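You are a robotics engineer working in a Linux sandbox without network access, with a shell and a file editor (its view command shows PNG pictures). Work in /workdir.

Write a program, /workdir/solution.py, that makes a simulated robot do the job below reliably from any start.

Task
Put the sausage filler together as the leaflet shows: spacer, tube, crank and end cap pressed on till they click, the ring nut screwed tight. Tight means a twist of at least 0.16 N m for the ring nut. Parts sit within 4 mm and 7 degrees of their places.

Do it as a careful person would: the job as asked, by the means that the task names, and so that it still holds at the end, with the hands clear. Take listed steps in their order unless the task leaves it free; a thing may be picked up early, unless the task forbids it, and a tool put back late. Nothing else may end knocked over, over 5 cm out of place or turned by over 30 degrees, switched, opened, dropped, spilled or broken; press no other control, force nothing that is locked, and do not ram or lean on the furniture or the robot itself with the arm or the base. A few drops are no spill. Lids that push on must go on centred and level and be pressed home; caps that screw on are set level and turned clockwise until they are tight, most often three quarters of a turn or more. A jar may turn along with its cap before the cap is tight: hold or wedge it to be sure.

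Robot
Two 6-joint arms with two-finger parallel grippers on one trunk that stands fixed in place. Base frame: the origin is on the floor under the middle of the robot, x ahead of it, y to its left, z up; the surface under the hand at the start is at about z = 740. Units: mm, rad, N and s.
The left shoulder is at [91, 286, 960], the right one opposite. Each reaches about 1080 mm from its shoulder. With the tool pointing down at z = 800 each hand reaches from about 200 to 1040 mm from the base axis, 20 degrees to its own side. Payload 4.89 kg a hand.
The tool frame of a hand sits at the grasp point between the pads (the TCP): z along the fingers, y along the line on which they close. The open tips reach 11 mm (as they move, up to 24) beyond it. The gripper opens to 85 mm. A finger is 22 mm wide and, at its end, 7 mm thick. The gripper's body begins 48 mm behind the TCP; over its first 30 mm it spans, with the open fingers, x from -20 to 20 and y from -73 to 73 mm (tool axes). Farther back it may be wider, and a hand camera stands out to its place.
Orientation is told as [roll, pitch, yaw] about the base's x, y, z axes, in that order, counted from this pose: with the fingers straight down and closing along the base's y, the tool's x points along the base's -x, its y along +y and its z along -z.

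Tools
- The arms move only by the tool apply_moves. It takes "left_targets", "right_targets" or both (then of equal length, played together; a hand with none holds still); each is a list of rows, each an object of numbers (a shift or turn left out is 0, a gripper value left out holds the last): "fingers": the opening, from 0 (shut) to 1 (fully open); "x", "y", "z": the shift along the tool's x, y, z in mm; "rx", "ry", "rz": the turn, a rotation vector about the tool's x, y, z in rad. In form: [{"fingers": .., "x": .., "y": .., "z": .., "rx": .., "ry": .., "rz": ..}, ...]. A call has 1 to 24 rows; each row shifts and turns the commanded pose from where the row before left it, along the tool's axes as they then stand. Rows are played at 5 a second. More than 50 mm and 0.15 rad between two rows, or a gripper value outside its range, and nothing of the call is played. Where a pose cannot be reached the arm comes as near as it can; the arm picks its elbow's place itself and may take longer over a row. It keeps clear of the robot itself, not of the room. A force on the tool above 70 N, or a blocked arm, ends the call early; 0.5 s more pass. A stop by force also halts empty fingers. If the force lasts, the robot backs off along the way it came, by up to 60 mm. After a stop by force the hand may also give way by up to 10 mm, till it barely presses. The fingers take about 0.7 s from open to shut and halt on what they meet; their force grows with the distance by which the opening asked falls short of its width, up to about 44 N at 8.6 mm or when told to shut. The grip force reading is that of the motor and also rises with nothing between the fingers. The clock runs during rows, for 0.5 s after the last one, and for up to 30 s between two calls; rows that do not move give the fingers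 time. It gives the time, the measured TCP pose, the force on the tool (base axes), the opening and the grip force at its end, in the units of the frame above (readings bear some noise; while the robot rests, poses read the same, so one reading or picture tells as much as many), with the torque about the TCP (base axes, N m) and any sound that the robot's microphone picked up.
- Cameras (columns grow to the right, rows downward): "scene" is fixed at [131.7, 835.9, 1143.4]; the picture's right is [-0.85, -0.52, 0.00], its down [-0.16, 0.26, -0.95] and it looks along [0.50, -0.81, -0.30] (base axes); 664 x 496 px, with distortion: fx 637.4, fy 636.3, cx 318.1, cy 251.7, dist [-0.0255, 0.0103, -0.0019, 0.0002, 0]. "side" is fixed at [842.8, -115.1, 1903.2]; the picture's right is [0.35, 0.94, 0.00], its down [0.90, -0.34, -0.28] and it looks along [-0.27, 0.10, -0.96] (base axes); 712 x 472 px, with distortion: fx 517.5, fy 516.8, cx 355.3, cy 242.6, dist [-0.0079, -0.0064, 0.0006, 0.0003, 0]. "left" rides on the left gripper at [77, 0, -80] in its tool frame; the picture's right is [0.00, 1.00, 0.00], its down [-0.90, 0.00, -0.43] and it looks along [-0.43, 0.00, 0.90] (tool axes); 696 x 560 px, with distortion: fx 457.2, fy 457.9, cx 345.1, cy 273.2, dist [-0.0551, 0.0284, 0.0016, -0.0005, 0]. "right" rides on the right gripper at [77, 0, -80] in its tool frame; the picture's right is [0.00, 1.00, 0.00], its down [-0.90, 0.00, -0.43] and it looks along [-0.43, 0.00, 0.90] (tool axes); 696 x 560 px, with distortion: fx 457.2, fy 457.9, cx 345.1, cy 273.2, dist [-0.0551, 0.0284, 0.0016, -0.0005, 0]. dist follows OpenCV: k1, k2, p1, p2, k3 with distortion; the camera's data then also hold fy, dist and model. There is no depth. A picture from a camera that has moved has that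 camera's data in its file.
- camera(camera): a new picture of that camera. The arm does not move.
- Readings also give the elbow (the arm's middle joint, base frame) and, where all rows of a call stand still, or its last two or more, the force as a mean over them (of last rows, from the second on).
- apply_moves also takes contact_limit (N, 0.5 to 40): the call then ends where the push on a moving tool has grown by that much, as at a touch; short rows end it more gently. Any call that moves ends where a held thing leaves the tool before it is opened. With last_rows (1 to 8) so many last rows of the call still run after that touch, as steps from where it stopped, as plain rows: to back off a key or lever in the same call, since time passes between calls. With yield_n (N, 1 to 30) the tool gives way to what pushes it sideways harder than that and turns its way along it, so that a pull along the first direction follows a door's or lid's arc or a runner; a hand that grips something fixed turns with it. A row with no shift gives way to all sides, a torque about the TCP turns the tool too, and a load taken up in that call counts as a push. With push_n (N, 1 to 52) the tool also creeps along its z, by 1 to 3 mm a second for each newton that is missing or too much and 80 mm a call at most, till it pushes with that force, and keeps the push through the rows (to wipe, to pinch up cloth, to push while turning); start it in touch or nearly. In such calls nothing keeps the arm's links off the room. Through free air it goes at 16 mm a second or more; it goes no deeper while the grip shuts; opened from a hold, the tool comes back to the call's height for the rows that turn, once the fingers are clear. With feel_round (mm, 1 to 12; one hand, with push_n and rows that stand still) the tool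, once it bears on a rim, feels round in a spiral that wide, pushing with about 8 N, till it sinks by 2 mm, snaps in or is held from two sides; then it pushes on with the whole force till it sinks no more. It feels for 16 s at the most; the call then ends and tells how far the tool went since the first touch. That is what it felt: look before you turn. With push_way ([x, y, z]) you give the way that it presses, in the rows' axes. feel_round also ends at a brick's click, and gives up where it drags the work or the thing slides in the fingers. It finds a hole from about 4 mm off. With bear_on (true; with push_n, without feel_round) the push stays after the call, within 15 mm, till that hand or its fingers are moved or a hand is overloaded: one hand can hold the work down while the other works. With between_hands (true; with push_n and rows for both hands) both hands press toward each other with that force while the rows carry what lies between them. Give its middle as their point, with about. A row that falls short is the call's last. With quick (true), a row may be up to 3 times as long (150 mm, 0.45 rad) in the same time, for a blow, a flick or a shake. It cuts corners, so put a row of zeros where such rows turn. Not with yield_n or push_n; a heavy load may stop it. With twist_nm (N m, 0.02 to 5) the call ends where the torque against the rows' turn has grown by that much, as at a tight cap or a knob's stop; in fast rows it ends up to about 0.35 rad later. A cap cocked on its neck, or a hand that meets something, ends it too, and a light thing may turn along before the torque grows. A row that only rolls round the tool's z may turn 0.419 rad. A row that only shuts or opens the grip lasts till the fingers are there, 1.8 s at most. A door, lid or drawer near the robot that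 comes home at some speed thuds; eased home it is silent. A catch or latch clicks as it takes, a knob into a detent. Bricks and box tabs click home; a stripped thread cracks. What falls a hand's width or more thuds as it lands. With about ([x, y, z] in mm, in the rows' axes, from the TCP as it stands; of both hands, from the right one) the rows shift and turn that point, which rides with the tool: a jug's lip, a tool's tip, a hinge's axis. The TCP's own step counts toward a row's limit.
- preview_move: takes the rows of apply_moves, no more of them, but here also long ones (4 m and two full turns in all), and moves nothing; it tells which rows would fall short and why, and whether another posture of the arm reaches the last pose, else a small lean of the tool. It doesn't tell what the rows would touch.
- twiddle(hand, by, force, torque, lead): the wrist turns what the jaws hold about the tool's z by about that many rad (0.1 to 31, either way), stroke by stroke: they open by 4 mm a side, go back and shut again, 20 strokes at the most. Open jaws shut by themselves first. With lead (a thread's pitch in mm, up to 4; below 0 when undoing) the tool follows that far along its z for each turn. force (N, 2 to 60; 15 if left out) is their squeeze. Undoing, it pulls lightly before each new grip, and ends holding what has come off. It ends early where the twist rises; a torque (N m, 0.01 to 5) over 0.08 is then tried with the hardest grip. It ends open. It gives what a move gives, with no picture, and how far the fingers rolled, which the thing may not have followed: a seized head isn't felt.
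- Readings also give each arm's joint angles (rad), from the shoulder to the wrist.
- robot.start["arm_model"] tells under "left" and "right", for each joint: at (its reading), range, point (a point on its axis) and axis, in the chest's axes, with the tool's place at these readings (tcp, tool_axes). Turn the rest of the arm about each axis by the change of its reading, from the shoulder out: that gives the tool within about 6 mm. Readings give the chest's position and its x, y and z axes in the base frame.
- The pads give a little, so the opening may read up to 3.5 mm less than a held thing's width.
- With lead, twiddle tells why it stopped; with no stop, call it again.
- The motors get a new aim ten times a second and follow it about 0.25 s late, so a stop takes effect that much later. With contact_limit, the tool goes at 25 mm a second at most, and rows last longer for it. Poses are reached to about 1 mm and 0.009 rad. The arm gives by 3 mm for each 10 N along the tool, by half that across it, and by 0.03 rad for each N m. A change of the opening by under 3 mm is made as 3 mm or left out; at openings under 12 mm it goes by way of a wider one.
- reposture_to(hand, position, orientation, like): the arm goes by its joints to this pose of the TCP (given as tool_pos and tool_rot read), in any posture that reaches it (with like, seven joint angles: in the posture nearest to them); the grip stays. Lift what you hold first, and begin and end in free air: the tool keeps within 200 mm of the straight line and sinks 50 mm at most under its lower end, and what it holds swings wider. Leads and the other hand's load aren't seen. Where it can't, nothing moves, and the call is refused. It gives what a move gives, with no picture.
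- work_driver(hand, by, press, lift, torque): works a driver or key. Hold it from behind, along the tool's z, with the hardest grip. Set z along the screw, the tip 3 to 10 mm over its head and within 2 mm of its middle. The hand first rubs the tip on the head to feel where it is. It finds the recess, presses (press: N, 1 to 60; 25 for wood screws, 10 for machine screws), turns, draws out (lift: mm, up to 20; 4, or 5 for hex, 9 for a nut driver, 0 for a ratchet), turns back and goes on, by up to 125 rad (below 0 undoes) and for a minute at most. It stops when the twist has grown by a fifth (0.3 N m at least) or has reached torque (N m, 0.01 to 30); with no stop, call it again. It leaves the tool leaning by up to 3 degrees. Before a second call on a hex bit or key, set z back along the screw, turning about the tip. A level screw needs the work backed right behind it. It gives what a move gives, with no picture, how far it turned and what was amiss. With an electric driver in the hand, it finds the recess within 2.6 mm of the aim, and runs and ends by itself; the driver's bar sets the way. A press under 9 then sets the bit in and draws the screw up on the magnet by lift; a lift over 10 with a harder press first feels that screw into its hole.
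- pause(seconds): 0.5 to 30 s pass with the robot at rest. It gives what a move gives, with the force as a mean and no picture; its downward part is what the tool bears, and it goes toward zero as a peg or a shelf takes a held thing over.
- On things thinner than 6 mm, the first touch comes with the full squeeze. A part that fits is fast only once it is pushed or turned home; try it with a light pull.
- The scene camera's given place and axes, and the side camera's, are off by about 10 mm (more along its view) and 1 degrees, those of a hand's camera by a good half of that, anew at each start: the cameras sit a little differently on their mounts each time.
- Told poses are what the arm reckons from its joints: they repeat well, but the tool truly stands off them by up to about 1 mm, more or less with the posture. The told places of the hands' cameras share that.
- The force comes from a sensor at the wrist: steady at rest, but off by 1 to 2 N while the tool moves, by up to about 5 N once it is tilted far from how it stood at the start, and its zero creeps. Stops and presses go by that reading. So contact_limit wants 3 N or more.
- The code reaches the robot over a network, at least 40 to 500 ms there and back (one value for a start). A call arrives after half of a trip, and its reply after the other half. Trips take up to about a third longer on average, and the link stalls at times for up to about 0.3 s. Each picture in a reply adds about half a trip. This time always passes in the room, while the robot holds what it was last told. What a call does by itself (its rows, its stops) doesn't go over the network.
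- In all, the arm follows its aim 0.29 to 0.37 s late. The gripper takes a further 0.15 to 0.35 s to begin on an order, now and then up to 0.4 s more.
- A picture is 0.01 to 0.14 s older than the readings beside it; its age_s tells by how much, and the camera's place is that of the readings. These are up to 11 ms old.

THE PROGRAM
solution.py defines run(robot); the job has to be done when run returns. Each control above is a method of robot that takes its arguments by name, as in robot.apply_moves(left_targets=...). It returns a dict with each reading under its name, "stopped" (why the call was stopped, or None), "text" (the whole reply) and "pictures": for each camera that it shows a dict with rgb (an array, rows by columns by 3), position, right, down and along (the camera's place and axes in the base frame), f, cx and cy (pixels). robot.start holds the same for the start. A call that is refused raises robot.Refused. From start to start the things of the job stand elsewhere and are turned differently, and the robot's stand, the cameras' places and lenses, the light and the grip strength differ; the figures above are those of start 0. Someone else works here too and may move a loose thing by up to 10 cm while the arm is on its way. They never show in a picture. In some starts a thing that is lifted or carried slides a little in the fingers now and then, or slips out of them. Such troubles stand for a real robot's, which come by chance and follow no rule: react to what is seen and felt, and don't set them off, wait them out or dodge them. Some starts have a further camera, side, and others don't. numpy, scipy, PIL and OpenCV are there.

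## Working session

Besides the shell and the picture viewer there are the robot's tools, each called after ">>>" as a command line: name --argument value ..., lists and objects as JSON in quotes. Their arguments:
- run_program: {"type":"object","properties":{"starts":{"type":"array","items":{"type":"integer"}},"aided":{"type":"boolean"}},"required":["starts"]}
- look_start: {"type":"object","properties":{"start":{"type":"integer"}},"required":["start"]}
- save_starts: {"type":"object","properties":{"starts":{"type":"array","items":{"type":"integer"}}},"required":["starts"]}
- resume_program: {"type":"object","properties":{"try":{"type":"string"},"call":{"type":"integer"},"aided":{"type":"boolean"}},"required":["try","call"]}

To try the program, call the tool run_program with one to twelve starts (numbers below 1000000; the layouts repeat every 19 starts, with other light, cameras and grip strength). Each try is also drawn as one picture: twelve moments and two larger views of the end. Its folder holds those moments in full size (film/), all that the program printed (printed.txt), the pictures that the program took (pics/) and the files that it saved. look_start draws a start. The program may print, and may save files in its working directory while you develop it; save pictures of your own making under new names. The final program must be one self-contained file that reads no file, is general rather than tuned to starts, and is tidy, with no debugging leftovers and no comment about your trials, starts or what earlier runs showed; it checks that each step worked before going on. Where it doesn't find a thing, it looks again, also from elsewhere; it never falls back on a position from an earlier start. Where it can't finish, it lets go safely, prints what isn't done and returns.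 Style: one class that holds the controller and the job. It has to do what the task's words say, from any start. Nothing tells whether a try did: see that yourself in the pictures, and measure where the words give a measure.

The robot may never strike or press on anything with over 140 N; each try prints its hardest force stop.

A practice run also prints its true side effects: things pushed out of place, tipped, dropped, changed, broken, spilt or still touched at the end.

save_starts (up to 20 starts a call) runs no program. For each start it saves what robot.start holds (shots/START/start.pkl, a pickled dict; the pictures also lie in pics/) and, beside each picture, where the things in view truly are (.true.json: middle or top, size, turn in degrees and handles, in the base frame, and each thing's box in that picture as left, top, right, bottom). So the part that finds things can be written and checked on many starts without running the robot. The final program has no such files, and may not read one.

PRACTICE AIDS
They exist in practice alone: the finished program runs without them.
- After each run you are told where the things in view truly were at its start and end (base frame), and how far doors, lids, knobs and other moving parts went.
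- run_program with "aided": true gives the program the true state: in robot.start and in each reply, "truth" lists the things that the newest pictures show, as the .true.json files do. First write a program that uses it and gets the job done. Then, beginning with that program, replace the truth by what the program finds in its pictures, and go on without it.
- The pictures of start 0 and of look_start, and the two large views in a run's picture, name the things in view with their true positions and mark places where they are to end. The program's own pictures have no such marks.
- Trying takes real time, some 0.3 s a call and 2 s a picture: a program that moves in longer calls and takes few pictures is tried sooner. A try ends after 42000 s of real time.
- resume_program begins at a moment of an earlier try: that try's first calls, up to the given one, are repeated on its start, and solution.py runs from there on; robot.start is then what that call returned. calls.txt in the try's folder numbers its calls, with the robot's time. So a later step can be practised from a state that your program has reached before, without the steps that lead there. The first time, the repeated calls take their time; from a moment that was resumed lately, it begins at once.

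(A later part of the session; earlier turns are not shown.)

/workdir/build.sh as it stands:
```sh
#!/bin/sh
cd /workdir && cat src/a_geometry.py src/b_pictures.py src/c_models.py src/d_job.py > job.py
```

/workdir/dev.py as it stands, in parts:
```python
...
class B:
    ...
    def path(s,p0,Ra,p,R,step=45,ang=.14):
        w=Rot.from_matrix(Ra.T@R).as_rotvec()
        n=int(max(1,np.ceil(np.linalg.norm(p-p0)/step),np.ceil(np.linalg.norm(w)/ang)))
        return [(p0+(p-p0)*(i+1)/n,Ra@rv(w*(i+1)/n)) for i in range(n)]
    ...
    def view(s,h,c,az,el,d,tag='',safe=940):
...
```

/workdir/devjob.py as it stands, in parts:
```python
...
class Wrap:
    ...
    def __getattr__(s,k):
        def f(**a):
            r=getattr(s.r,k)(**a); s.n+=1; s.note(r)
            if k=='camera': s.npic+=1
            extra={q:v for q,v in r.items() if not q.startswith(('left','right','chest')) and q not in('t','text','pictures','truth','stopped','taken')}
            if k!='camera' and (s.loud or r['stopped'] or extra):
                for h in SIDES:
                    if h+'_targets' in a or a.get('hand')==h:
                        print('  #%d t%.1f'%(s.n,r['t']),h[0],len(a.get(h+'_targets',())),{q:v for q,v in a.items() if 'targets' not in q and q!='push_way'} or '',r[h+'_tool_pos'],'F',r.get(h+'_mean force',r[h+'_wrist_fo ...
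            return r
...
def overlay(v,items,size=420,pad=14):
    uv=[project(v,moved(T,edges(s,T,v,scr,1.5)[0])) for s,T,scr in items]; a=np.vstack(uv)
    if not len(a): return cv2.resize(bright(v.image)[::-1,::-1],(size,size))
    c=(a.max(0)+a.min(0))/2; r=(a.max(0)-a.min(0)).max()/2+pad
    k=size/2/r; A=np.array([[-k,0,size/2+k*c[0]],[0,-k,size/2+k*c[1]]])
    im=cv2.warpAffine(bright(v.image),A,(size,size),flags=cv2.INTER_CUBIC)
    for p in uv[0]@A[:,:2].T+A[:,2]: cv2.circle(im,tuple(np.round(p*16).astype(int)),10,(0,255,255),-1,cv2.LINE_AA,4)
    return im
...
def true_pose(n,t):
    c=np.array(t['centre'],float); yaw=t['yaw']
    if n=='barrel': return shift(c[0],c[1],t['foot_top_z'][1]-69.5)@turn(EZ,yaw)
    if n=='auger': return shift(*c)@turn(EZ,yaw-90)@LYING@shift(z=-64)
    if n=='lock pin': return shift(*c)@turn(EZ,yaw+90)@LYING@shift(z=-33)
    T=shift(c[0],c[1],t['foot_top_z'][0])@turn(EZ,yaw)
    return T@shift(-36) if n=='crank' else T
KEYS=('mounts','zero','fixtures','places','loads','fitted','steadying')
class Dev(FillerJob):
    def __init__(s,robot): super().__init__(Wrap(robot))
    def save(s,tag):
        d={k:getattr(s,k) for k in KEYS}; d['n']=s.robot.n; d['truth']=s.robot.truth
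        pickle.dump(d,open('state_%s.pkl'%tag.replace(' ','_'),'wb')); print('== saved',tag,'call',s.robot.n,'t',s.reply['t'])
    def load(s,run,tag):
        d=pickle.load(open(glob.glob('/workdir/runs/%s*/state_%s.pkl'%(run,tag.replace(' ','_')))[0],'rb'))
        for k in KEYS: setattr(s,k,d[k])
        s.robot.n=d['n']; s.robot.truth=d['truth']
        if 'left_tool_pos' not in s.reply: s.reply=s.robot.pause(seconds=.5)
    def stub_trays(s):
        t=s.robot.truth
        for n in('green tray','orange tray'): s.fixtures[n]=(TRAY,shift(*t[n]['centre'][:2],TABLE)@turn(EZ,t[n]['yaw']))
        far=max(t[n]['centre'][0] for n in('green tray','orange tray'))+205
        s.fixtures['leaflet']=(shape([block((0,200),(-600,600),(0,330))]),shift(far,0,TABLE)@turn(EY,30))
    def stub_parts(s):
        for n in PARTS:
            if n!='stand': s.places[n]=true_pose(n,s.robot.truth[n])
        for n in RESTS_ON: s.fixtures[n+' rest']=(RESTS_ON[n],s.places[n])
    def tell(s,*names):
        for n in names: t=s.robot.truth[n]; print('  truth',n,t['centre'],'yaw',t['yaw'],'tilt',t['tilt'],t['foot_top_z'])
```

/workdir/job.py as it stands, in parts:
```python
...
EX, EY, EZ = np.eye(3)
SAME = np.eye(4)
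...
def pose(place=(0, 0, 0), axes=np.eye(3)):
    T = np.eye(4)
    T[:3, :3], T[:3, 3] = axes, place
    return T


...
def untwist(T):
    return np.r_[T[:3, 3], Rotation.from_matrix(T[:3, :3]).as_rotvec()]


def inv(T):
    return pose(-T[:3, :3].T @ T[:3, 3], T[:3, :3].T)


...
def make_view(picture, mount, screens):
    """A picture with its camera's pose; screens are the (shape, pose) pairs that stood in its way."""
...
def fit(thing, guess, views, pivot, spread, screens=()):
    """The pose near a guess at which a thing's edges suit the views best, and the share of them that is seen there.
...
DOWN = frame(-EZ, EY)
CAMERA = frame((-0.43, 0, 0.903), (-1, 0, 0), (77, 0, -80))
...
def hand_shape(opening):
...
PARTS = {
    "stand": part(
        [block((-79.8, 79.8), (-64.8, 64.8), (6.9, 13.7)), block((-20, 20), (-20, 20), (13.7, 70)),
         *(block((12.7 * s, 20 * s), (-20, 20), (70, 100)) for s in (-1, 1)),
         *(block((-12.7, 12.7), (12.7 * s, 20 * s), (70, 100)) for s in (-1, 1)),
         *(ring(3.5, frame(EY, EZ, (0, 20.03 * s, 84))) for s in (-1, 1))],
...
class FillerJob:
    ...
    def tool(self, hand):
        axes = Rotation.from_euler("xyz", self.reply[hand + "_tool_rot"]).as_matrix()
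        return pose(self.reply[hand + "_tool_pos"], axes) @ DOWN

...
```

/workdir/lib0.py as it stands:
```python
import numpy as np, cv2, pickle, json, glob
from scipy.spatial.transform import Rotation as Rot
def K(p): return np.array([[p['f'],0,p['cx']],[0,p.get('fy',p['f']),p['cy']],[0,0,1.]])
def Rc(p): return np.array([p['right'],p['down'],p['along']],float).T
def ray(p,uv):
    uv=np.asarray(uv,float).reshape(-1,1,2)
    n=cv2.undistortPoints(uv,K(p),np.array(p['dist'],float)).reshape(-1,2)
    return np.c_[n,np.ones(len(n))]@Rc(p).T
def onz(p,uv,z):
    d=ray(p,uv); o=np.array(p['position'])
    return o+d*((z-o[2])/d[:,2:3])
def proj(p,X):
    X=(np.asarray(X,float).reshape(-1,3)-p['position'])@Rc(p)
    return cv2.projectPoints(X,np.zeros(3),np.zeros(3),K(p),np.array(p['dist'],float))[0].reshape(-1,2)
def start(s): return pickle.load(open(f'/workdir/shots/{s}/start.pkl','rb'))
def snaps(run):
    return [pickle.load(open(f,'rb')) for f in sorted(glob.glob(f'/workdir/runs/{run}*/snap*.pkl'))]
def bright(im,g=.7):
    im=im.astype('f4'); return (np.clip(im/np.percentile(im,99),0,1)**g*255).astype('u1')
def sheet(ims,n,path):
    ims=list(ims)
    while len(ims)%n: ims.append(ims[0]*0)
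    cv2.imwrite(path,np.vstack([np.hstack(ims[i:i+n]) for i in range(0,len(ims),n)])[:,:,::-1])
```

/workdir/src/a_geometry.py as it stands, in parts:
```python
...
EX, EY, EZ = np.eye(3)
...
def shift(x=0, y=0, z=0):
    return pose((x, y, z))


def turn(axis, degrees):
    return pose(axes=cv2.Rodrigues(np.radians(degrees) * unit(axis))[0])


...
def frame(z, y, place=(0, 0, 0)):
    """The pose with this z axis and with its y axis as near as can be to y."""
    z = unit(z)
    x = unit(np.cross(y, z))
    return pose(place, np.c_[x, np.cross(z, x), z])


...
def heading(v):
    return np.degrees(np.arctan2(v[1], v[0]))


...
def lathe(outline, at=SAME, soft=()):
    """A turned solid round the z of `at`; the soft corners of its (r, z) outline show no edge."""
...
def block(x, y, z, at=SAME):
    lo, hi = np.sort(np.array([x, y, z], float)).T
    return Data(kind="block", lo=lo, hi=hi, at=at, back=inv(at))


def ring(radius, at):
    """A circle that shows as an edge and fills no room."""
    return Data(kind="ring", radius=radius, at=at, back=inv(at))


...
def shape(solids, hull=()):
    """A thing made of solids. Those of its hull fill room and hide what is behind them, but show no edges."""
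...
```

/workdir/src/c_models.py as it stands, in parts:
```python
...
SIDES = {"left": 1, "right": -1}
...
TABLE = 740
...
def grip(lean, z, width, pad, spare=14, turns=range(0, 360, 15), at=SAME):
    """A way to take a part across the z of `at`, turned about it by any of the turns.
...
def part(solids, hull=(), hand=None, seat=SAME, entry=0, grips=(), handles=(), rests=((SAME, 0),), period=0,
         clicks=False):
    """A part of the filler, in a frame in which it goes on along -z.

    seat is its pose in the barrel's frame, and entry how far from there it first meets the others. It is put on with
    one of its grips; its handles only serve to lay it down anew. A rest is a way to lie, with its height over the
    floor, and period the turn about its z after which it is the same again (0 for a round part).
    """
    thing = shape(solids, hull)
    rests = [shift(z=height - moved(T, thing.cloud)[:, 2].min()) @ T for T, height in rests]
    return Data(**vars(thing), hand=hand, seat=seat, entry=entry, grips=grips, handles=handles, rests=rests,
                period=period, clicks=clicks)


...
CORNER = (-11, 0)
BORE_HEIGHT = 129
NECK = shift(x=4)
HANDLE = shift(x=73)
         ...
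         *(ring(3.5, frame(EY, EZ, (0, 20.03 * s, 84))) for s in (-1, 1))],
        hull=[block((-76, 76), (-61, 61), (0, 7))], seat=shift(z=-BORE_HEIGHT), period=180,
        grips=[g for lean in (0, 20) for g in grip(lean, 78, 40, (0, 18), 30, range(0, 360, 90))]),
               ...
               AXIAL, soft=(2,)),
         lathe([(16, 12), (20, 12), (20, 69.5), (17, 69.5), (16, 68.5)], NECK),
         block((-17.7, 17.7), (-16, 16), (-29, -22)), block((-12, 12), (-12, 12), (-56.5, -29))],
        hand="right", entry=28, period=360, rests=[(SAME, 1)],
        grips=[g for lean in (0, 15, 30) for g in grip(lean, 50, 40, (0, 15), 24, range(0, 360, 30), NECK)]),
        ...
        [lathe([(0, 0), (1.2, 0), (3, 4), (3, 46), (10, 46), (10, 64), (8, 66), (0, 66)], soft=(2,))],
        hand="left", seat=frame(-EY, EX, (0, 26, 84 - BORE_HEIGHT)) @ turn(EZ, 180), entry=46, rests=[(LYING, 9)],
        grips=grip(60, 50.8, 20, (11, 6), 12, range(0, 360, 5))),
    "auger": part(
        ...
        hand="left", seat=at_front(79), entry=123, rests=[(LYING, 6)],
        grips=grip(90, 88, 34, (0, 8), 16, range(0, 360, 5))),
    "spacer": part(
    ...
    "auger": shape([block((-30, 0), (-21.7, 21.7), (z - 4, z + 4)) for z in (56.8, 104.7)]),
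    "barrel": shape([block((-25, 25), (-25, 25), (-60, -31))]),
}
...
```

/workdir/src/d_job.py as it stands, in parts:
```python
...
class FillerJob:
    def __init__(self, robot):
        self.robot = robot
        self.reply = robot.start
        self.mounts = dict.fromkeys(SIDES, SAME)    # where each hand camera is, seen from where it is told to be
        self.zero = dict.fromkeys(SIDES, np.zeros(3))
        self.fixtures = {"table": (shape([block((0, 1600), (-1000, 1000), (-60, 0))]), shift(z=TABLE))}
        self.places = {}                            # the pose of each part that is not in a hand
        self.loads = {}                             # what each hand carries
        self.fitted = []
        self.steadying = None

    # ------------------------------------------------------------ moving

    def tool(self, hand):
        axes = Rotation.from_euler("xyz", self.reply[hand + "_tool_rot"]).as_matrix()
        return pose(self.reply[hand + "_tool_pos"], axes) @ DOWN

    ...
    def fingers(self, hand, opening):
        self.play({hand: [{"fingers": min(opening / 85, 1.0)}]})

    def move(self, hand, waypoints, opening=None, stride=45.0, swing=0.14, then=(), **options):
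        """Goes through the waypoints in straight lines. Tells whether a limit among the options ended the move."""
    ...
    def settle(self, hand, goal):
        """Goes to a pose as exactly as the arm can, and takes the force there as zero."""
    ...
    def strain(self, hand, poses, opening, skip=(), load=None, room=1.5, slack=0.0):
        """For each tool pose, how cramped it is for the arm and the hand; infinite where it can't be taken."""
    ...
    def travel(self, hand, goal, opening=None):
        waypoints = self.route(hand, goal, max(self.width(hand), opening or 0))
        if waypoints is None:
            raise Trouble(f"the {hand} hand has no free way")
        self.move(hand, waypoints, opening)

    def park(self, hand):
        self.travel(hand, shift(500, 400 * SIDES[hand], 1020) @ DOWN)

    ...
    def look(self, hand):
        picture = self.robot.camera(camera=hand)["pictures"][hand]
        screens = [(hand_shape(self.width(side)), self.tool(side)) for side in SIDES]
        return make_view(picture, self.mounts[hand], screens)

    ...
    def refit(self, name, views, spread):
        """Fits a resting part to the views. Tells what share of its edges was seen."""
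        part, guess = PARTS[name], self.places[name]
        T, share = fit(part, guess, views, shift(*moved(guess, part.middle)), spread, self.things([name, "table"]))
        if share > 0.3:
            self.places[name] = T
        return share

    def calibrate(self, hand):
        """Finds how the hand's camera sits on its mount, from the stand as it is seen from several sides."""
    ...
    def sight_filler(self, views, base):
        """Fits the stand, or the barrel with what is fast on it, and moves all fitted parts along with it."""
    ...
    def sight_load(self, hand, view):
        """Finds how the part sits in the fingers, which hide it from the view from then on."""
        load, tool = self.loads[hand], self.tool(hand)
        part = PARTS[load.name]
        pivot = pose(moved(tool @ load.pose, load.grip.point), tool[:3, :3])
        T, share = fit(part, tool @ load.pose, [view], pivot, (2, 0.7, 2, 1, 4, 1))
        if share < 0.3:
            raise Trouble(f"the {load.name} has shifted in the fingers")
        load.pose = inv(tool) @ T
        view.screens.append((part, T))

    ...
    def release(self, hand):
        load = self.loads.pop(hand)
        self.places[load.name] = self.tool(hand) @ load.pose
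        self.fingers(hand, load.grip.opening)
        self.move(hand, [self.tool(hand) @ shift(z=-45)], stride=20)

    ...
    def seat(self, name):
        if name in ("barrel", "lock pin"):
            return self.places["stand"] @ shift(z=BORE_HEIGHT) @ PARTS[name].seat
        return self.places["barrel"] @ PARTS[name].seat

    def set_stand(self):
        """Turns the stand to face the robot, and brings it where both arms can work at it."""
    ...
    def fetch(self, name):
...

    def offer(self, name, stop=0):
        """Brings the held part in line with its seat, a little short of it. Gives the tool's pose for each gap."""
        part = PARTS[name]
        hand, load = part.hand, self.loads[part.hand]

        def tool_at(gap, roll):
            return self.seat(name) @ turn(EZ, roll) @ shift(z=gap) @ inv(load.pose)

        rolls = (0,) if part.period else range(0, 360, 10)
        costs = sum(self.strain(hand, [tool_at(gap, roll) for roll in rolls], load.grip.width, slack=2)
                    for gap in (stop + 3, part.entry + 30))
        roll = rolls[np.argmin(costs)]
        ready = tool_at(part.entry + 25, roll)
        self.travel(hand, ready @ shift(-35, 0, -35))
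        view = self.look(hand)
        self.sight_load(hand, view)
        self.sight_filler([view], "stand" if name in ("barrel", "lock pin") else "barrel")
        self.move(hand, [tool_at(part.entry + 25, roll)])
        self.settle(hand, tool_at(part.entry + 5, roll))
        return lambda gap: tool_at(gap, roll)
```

View /workdir/tmp/a.png

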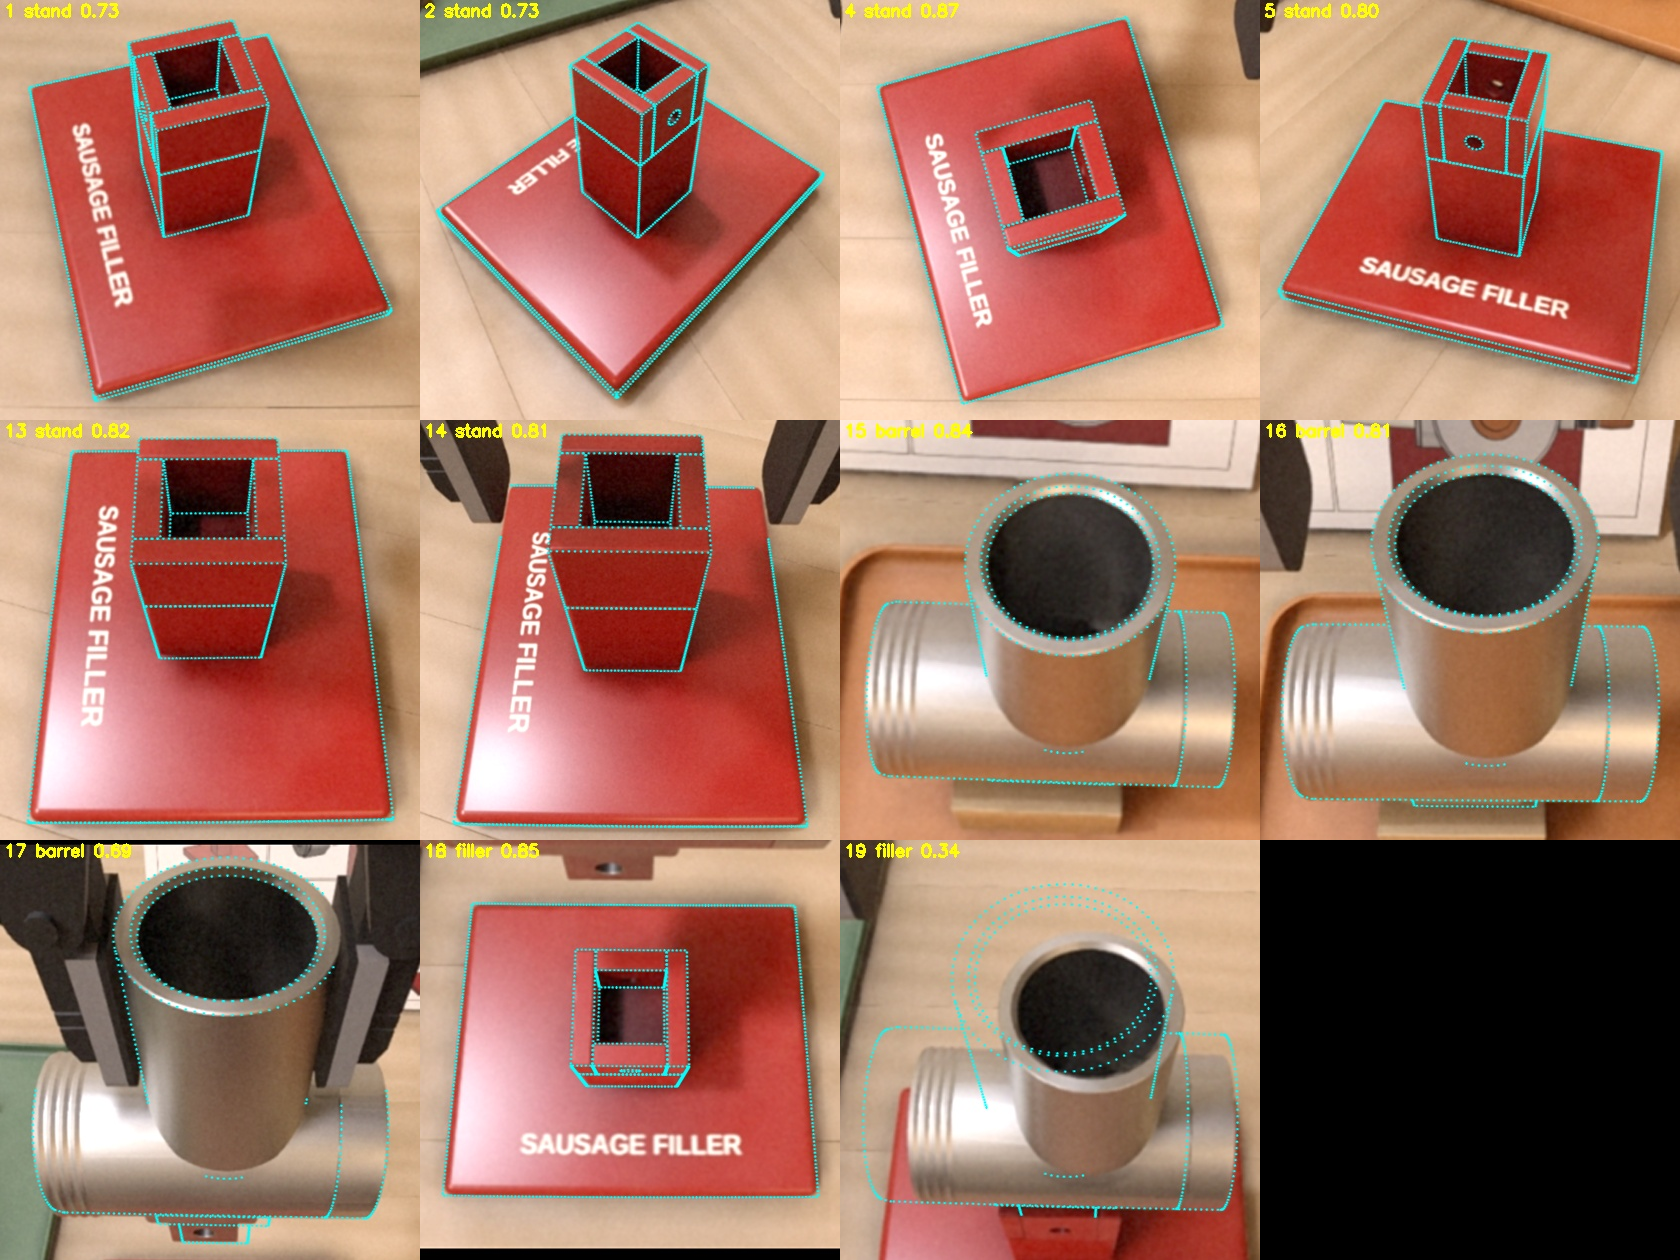

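```bash
cd /workdir && python -c "
from job import *
from lib0 import snaps
np.set_printoptions(precision=2,suppress=True,linewidth=170)
for d in snaps('004')[::4]+snaps('003')[::3]:
    h=d['cam']; T=pose(d[h+'_tool_pos'],Rotation.from_euler('xyz',d[h+'_tool_rot']).as_matrix())@DOWN
    v=make_view(d['pictures'][h],SAME,[]); T2=v.told@inv(CAMERA); print(h,T[:3,3],T2[:3,3]-T[:3,3],np.degrees(untwist(T2@inv(T))[3:]), d[h+'_tool_rot'])
import cv2
from lib0 import bright
im=cv2.imread('runs/006_start8/pics/097_right.png')[::-1,::-1]
cv2.imwrite('tmp/a.png',cv2.resize(bright(im)[150:560,150:550],None,fx=2.5,fy=2.5,interpolation=cv2.INTER_CUBIC))
"
```

```text
right [ 793.  -300.1  919.5] [ 0.44 -0.47 -0.52] [-0.08 -0.06 -0.  ] [0.002, -0.078, -1.4]
right [ 793.3 -348.4  919.8] [ 0.49 -0.39 -0.78] [-0.08 -0.04  0.01] [0.002, -0.079, 1.394]
right [ 554.9 -363.5  815.4] [ 0.54 -0.54 -1.01] [-0.07 -0.08 -0.04] [-0.005, -0.34, 0.005]
right [ 794.  -451.5  859. ] [ 0.91 -0.43 -0.69] [-0.08 -0.09 -0.04] [0.001, -0.082, -1.396]
right [ 794.5 -475.6  859.1] [ 0.61 -0.3  -0.92] [-0.09 -0.07 -0.04] [0.005, -0.075, 1.399]
right [ 651.  -462.8  873.9] [ 0.96 -0.38 -0.76] [-0.07  0.01 -0.02] [-0.011, -0.344, 0.005]
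right [ 683.4 -360.6  841.7] [ 0.31 -0.55 -0.75] [-0.07 -0.07 -0.02] [-0.002, -0.085, -1.395]
right [ 683.3 -359.6  842. ] [ 0.85 -0.   -1.05] [ 0.   -0.   -0.07] [0.0, -0.066, 1.4]
right [ 630.9 -563.4  817.3] [ 0.94 -0.35 -0.3 ] [-0.08  0.03 -0.13] [-0.012, -0.346, 0.011]
right [667.1 -49.3 896.8] [ 0.84 -0.13 -0.8 ] [-0.05  0.02 -0.08] [-0.003, -0.091, -1.391]
right [667.7 -97.3 897.3] [ 0.52 -0.27 -0.59] [-0.01 -0.08 -0.04] [-0.003, -0.063, 1.4]
left [587.6 164.1 829.7] [ 0.22  0.39 -0.64] [-0.06 -0.06 -0.06] [0.003, -0.338, -0.003]
left [792.4 218.8 834.1] [-0.12  0.22 -0.99] [-0.06  0.02 -0.03] [-0.002, -0.342, -0.787]
left [722.  290.2 811.6] [ 0.31  0.34 -0.74] [-0.06 -0.14 -0.09] [-0.007, 0.447, 0.002]
left [674.4 277.4 818.4] [ 0.31  0.16 -0.89] [-0.03 -0.07 -0.12] [-0.002, -0.335, 0.793]
left [678.5 180.9 867. ] [ 0.14  0.53 -0.76] [ 0.03 -0.02 -0.05] [-0.009, -0.349, -0.78]
left [610.2 291.3 817.1] [-0.08  0.39  0.  ] [-0.09 -0.08 -0.02] [-0.01, 0.445, 0.002]
left [562.8 278.9 824.8] [-0.05  0.59 -0.77] [-0.03 -0.09 -0.08] [-0.005, -0.333, 0.789]
left [621.7 -71.9 896.1] [-0.12  0.53 -0.92] [ 0.02 -0.01 -0.06] [-0.016, -0.344, 0.009]Traceback (most recent call last):
  File "<string>", line 6, in <module>
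    h=d['cam']; T=pose(d[h+'_tool_pos'],Rotation.from_euler('xyz',d[h+'_tool_rot']).as_matrix())@DOWN
                       ~^^^^^^^^^^^^^^^
KeyError: 'right_tool_pos'
```

View /workdir/tmp/a.png

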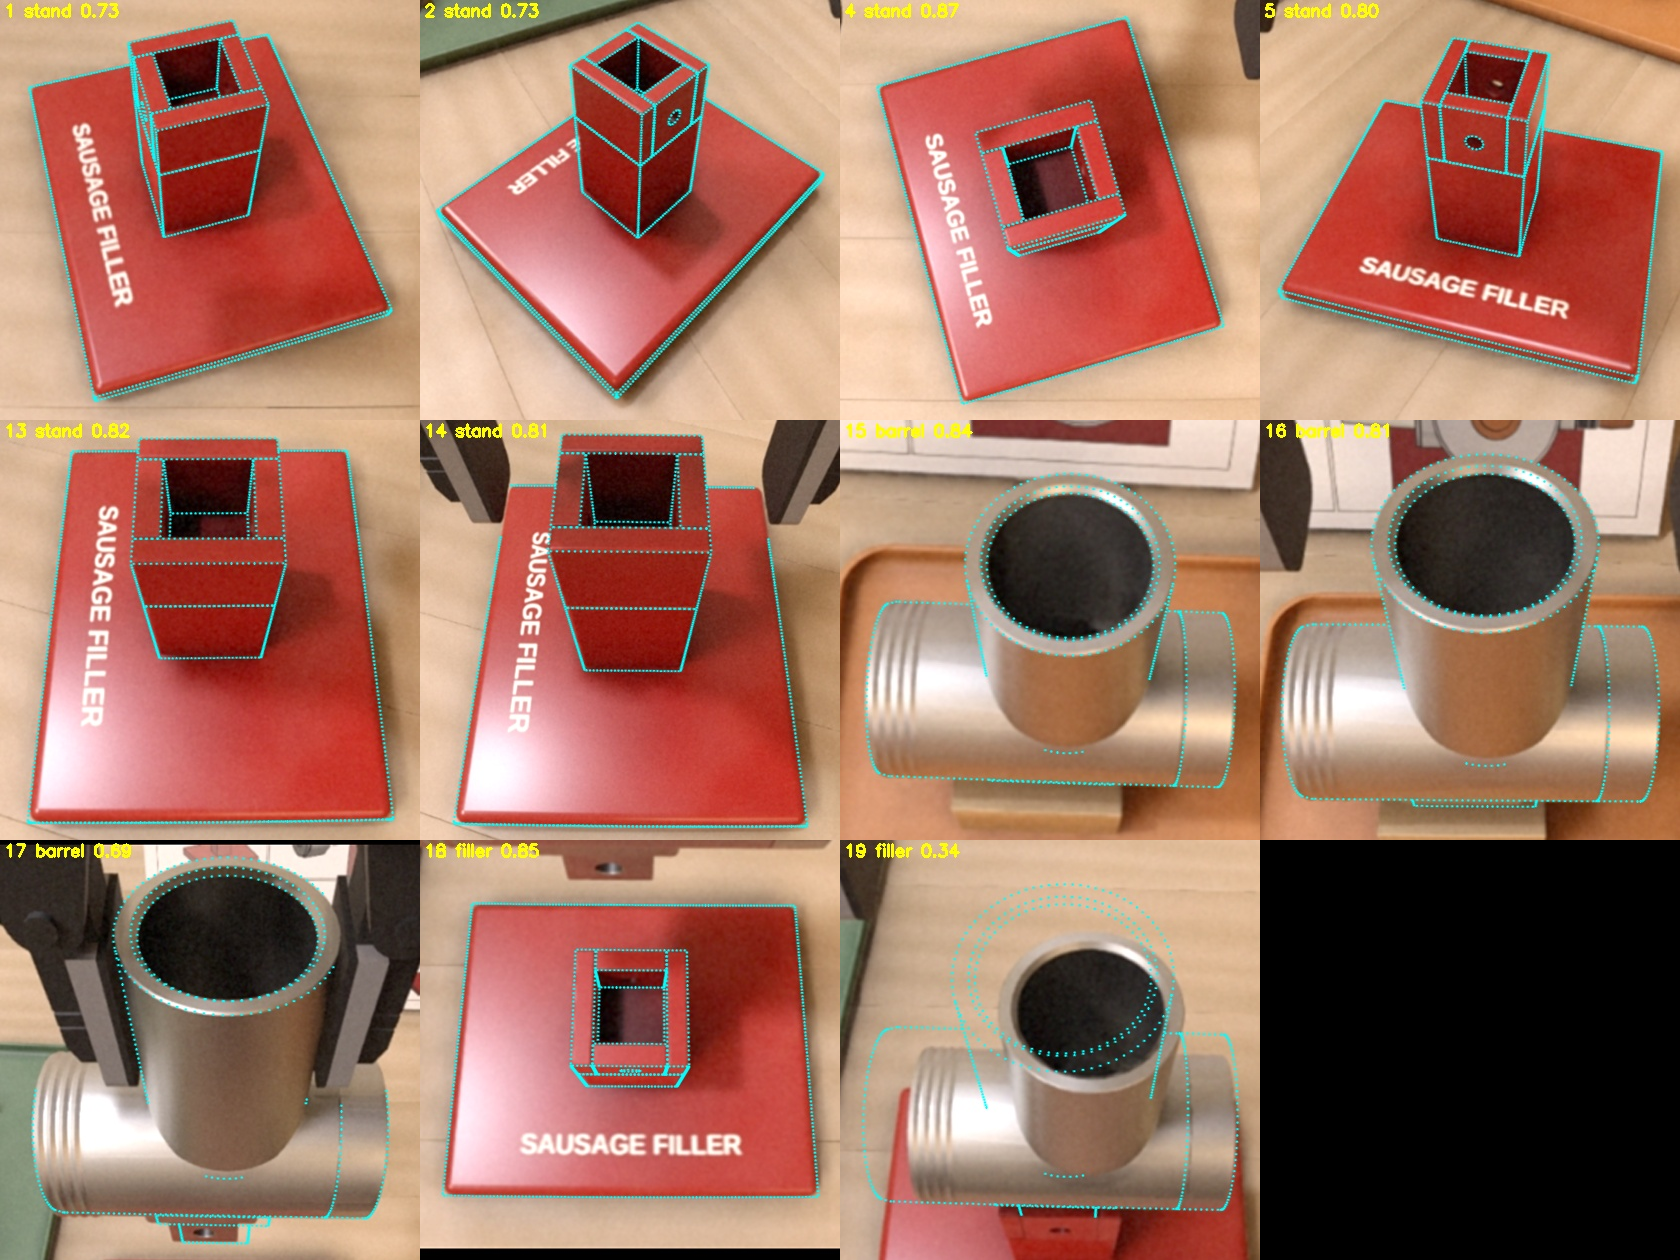

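```bash
cd /workdir && cat > devtools.py <<'E'
from devjob import *
import json
def picture(run,n):
    f=glob.glob('/workdir/runs/%s*/pics/%03d_*.png'%(run,n))[0]
    p=json.load(open(f[:-4]+'.json')); p['rgb']=cv2.imread(f)[:,:,::-1]; p['hand']=f.split('_')[-1][:-4]; return p
def state(run,tag): return pickle.load(open(glob.glob('/workdir/runs/%s*/state_%s.pkl'%(run,tag))[0],'rb'))
def show(ims,n=3,path='/workdir/tmp/a.png'):
    ims=list(ims)
    while len(ims)%n: ims.append(ims[0]*0)
    cv2.imwrite(path,np.vstack([np.hstack(ims[i:i+n]) for i in range(0,len(ims),n)])[:,:,::-1])
E
cat runs/006_start8/pics/097_right.json; python - <<'E'
from devtools import *
st=state('006','offered'); p=picture('006',97)
v=make_view(p,st['mounts']['right'],[]); tool=v.told@inv(CAMERA); v.screens=[(hand_shape(40),tool)]
B=PARTS['barrel']; body=shape(B.solids[:2]); G=tool@st['loads']['right'].pose
T,_=job.fit(body,G,[v],G,(2,2,2,1,1,1))
ten=shape([block((-12,12),(-12,12),(-56.5,-29)),ring(3.5,frame(EY,EZ,(0,-12.03,-44.5)))])
T2,_=job.fit(ten,T@shift(-4),[v],T,(2,.01,.5,.01,.01,.01),[(body,T)])
print(inv(T)@T2)
show([overlay(v,[(ten,T2,[(body,T)])],900,40)],1)
E
```

```text
{"position": [581.4, -34.1, 1095.5], "right": [-0.0019, 1.0, -0.0008], "down": [0.9071, 0.0021, 0.4208], "along": [0.4208, 0.0001, -0.9071], "f": 457.2, "cx": 345.1, "cy": 273.2, "fy": 457.9, "dist": [-0.0551, 0.0284, 0.0016, -0.0005, 0], "model": "radial", "age_s": 0.037}  fit001 filler share 0.77 d [-0.56 -1.25  0.9 ] [-0.23  0.05  0.48] mid [656.33 -30.4  981.53] 0.1s
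  fit002 filler share 0.51 d [0.23 0.   0.11] [ 0. -0. -0.] mid [655.51 -26.31 915.66] 0.0s
[[ 1.    0.   -0.   -3.77]
 [-0.    1.   -0.    0.  ]
 [ 0.    0.    1.    0.11]
 [ 0.    0.    0.    1.  ]]
```

View /workdir/tmp/a.png

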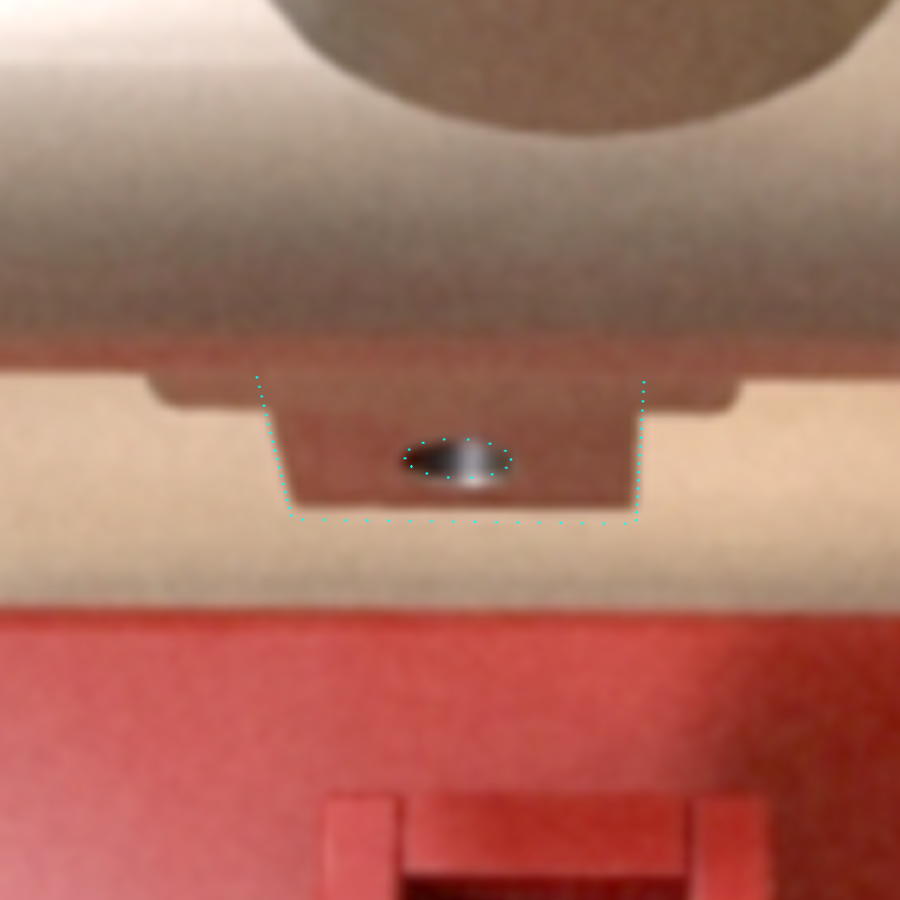

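```bash
cd /workdir && python - <<'E'
s=open('src/c_models.py').read()
s=s.replace('''BORE_HEIGHT = 129
''','''ON_STAND = shift(4, 0, 128.5)    # the barrel's frame, seen from the stand
''')
s=s.replace("seat=shift(z=-BORE_HEIGHT), period=180","seat=inv(ON_STAND), period=180")
s=s.replace("lathe([(16, 12), (20, 12), (20, 69.5)","lathe([(16, 10), (20, 10), (20, 69.5)")
s=s.replace('''block((-17.7, 17.7), (-16, 16), (-29, -22)), block((-12, 12), (-12, 12), (-56.5, -29))],
        hand="right", entry=28''','''block((-22, 14), (-16, 16), (-28.5, -22)), block((-16, 8), (-12, 12), (-54, -28.5))],
        hull=[block((-14, 6), (-10, 10), (-56.5, -54))], hand="right", entry=28''')
s=s.replace("seat=frame(-EY, EX, (0, 26, 84 - BORE_HEIGHT)) @ turn(EZ, 180)","seat=frame(-EY, -EX, (-4, 26, -44.5))")
s=s.replace("block((-25, 25), (-25, 25), (-60, -31))","block((-29, 21), (-25, 25), (-60, -31))")
s=s.replace('''grips=grip(60, 50.8, 20, (11, 6), 12, range(0, 360, 5))),''','''grips=grip(60, 50.8, 20, (11, 6), 12, range(0, 360, 5)), stop=20, shoves=grip(60, 69, 0, (-8, 3), 0)),''')
s=s.replace('''grips=grip(90, 88, 34, (0, 8), 16, range(0, 360, 5))),''','''grips=grip(90, 88, 34, (0, 8), 16, range(0, 360, 5)), stop=51, shoves=grip(90, 128, 0, (-11, 7), 0)),''')
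s=s.replace('''         clicks=False):''','''         clicks=False, stop=0, shoves=()):''').replace("period=period, clicks=clicks)","period=period, clicks=clicks, stop=stop, shoves=shoves)")
open('src/c_models.py','w').write(s)
s=open('src/d_job.py').read()
s=s.replace("self.places[\"stand\"] @ shift(z=BORE_HEIGHT) @","self.places[\"stand\"] @ ON_STAND @")
s=s.replace('''        self.steadying = None

''','''        self.steadying = None
        self.bias = dict.fromkeys(SIDES, np.zeros(3))
        for hand in SIDES:    # count the tool's place as the camera's place is counted
            told = make_view(robot.start["pictures"][hand], SAME, []).told
            self.bias[hand] = (told @ inv(CAMERA) - self.tool(hand))[:3, 3]

''',1)
s=s.replace('''pose(self.reply[hand + "_tool_pos"], axes) @ DOWN''','''pose(self.reply[hand + "_tool_pos"] + self.bias[hand], axes) @ DOWN''')
s=s.replace('''load, tool = self.loads[hand], self.tool(hand)
        part = PARTS[load.name]
        pivot''','''load, tool = self.loads[hand], view.told @ inv(CAMERA)
        part = PARTS[load.name]
        pivot''')
s=s.replace("def offer(self, name, stop=0):","def offer(self, name):").replace("for gap in (stop + 3, part.entry + 30))","for gap in (part.stop + 3, part.entry + 30))")
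s+='''
    def shove(self, name):
        """Pushes a part that is half way in the rest of its way, with shut fingers."""
        part, seat = PARTS[name], self.seat(name)
        gap = (inv(seat) @ self.places[name])[2, 3]
        costs = sum(self.strain(part.hand, [seat @ shift(z=z) @ g.tool for g in part.shoves], 0, [name], slack=2)
                    for z in (0, gap + 10))
        tool = part.shoves[np.argmin(costs)].tool
        self.fingers(part.hand, 0)
        self.travel(part.hand, seat @ shift(z=gap + 12) @ tool)
        self.settle(part.hand, seat @ shift(z=gap + 5) @ tool)
        self.move(part.hand, [seat @ shift(z=-4) @ tool], stride=2.5, contact_limit=8)
        gap = (inv(seat) @ self.tool(part.hand) @ inv(tool))[2, 3]
        self.places[name] = seat @ shift(z=gap)
        self.move(part.hand, [seat @ shift(z=gap + 15) @ tool])
        return gap
'''
open('src/d_job.py','w').write(s)
s=open('devjob.py').read()
s=s.replace("'steadying')","'steadying','bias')").replace("q not in('t','text','pictures','truth','stopped','taken')}","q not in('t','text','pictures','truth','stopped','taken') and not q.startswith('stopped')}")
s=s.replace("r['stopped'] or '',","(r['stopped'] or '').split('; the commanded')[0].replace('the force on the tool changed by as much as was asked','CONTACT'),")
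s=s.replace("    def __init__(s,robot): super().__init__(Wrap(robot))","""    def __init__(s,robot):
        w=Wrap(robot)
        if not {'left','right'}<=set(w.start.get('pictures') or {}):
            w.start={**pickle.load(open('/workdir/shots/0/start.pkl','rb')),**{k:v for k,v in w.start.items() if k!='pictures'}}
        super().__init__(w)""")
s=s.replace("        if 'left_tool_pos' not in s.reply: s.reply=s.robot.pause(seconds=.5)","        s.reply=s.robot.pause(seconds=.5)")
s+='''    def begin(j):
        j.fixtures['unknown']=(shape([block((300,1200),(-800,800),(0,135))]),shift(z=TABLE))
        for h in SIDES: j.park(h)
        j.look('left'); j.look('right'); j.robot.camera(camera='side')
        j.stub_trays(); j.places['stand']=true_pose('stand',j.robot.truth['stand'])@shift(4,-5)
        for h in ('right','left'):
            j.calibrate(h); x=untwist(j.mounts[h]); print(h,x[:3],np.degrees(x[3:]),j.places['stand'][:3,3],heading(j.places['stand'][:,0])); j.tell('stand')
            j.park(h)
        del j.fixtures['unknown']; j.stub_parts()
'''
open('devjob.py','w').write(s)
E
./build.sh; cat > solution.py <<'E'
import sys; sys.path.insert(0,'/workdir')
from devjob import *
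def run(robot):
    j=Dev(robot); j.begin(); j.save('seen')
    j.set_stand(); j.save('stand')
    j.park('left')
    j.fetch('barrel'); at=j.offer('barrel')
    j.robot.loud=True
    j.move('right',[at(-3)],stride=2,contact_limit=6); print('gap',j.gap('barrel'))
    j.release('right'); j.fitted.append('barrel'); j.sight_filler([j.look('right')],'barrel'); print(inv(j.places['stand'])@j.places['barrel']); j.tell('barrel','stand')
    j.park('right')
    j.save('barrel')
    for n in ('lock pin','auger'):
        j.fetch(n); at=j.offer(n); j.save('offered '+n)
        j.move('left',[at(PARTS[n].stop)],stride=3,contact_limit=6); print('gap',j.gap(n))
        j.release('left'); j.refit(n,[j.look('left')],(2,2,2,3,3,3)); j.tell(n)
        print('gap',j.shove(n)); j.fitted.append(n); j.look('left'); j.tell(n,'barrel')
        j.save(n)
E
```

```text
(no output)
```

>>> run_program --starts '[8]' --aided true

```text
start 8: the program crashed; ended at 155 s after 79 calls; force stops 0; side effects: none; picture: runs/007_start8/film.png
truly, at the start (base frame, mm): filler stand middle [673.0, -73.0, 790.0], turned -164.0 degrees; filler barrel middle [797.0, -324.0, 807.0], turned -87.0 degrees; lock pin middle [605.0, 164.0, 763.0], turned -93.0 degrees; feed auger middle [805.0, 206.0, 767.0], turned -3.0 degrees; thrust collar middle [572.0, -363.0, 749.0], turned -102.0 degrees; feed hopper middle [796.0, -463.0, 768.0], turned -162.0 degrees; meat pusher middle [686.0, -462.0, 789.0], turned 125.0 degrees; star spacer middle [687.0, 289.0, 752.0], turned -37.0 degrees; sausage tube middle [703.0, 155.0, 782.0], turned -93.0 degrees; ring nut middle [575.0, 291.0, 759.0], turned -175.0 degrees; hand crank middle [683.0, -359.0, 774.0], turned -89.0 degrees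; end cap middle [647.0, -562.0, 749.0], turned 48.0 degrees; green tray middle [701.0, 220.0, 754.0], turned -93.0 degrees; orange tray middle [708.0, -382.0, 755.0], turned -89.0 degrees
truly, at the end (base frame, mm): filler stand middle [619.0, -30.0, 790.0], turned -90.0 degrees; filler barrel middle [619.0, -34.0, 875.0], turned -89.0 degrees; lock pin middle [606.0, 168.0, 763.0], turned -93.0 degrees; feed auger middle [807.0, 207.0, 767.0], turned 176.0 degrees; thrust collar middle [572.0, -363.0, 749.0], turned -102.0 degrees; feed hopper middle [796.0, -463.0, 768.0], turned -162.0 degrees; meat pusher middle [686.0, -462.0, 789.0], turned 125.0 degrees; star spacer middle [689.0, 293.0, 752.0], turned -38.0 degrees; sausage tube middle [704.0, 157.0, 782.0], turned -93.0 degrees; ring nut middle [577.0, 294.0, 759.0], turned -175.0 degrees; hand crank middle [683.0, -359.0, 774.0], turned -89.0 degrees; end cap middle [647.0, -562.0, 749.0], turned 48.0 degrees; green tray middle [702.0, 222.0, 754.0], turned -93.0 degrees; orange tray middle [708.0, -382.0, 755.0], turned -89.0 degrees
CONTACT 
gap 1.5633066328557277
  #64 t123.8 r 1  [618.7, -38.0, 926.4] F [0.1, -0.2, -0.41] T [0.01, 0.0, 0.01] w 64.3  
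  #65 t125.3 r 3  [618.9, -38.0, 971.3] F [0.0, -0.2, 0.0] T [0.03, 0.0, 0.0] w 64.3  
  fit019 filler share 0.83 d [-0.14 -0.34 -0.36] [-0.12 -0.04 -0.11] mid [619.45 -34.34 875.18] 0.2s
[[  1.    -0.     0.     4.13]
 [  0.     1.    -0.01   0.55]
 [ -0.     0.01   1.   130.06]
 [  0.     0.     0.     1.  ]]
  truth barrel [619.0, -34.0, 875.0] yaw -89.0 tilt 90 [811.0, 938.0]
  truth stand [619.0, -30.0, 790.0] yaw -90.0 tilt 0 [740.0, 840.0]
  #67 t129.1 r 11  [500.0, -399.1, 1020.6] F [0.0, 0.5, -0.1] T [-0.06, -0.01, 0.0] w 64.3  
== saved barrel call 67 t 129.1
  #68 t132.4 l 11  [551.6, 139.3, 840.3] F [-1.7, 0.6, 2.1] T [-0.16, 0.09, -0.07] w 85.1  
  fit020 lock pin share 0.75 d [-3.16 -1.42  1.46] [-0.02 -0.27  0.68] mid [601.84 162.58 764.46] 0.1s
  #70 t135.4 l 4  [568.6, 147.9, 808.4] F [-1.39, 0.44, 2.43] T [-0.2, 0.12, -0.07] w 32.3  
  fit021 lock pin share 0.77 d [-1.26 -0.33  0.91] [ 0.01  0.31 -0.06] mid [600.58 162.25 765.37] 0.1s
  #72 t138.3 l 7 {'contact_limit': 7} [583.1, 155.2, 786.3] F [-1.9, 0.4, 2.5] T [-0.17, 0.1, -0.07] w 32.0  
  #73 t140.1 l 4  [582.8, 156.4, 786.7] F [-1.51, 0.21, 2.44] T [-0.12, 0.13, -0.01] w 32.0  
  #74 t141.8 l 4  [583.8, 155.3, 785.2] F [-1.44, 0.22, 2.27] T [-0.15, 0.12, -0.05] w 32.0  
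  #75 t143.6 l 4  [582.7, 156.2, 785.5] F [-1.41, 0.8, 2.09] T [-0.19, 0.1, -0.06] w 32.0  
  #76 t149.5 l 1  [582.5, 155.4, 787.2] F [-1.82, -1.0, 4.96] T [-0.19, 0.18, -0.04] w 23.2  
  #77 t151.2 l 4  [582.4, 156.2, 831.3] F [-1.3, 1.0, 2.1] T [-0.22, 0.1, -0.1] w 0.0  
  #78 t154.8 l 12  [536.7, -54.5, 887.8] F [-1.8, 0.6, 1.8] T [-0.18, 0.05, -0.1] w 0.0  
  fit022 lock pin share 0.30 d [4.04 0.94 1.16] [ 0.23 -1.32  0.4 ] mid [551.28 -45.24 865.22] 0.1s
Traceback (most recent call last):
  File "solution.py", line 14, in run
    j.fetch(n); at=j.offer(n); j.save('offered '+n)
                   ~~~~~~~^^^
  File "/workdir/job.py", line 882, in offer
    self.sight_load(hand, view)
    ~~~~~~~~~~~~~~~^^^^^^^^^^^^
  File "/workdir/job.py", line 758, in sight_load
    raise Trouble(f"the {load.name} has shifted in the fingers")
job.Trouble: the lock pin has shifted in the fingers
```

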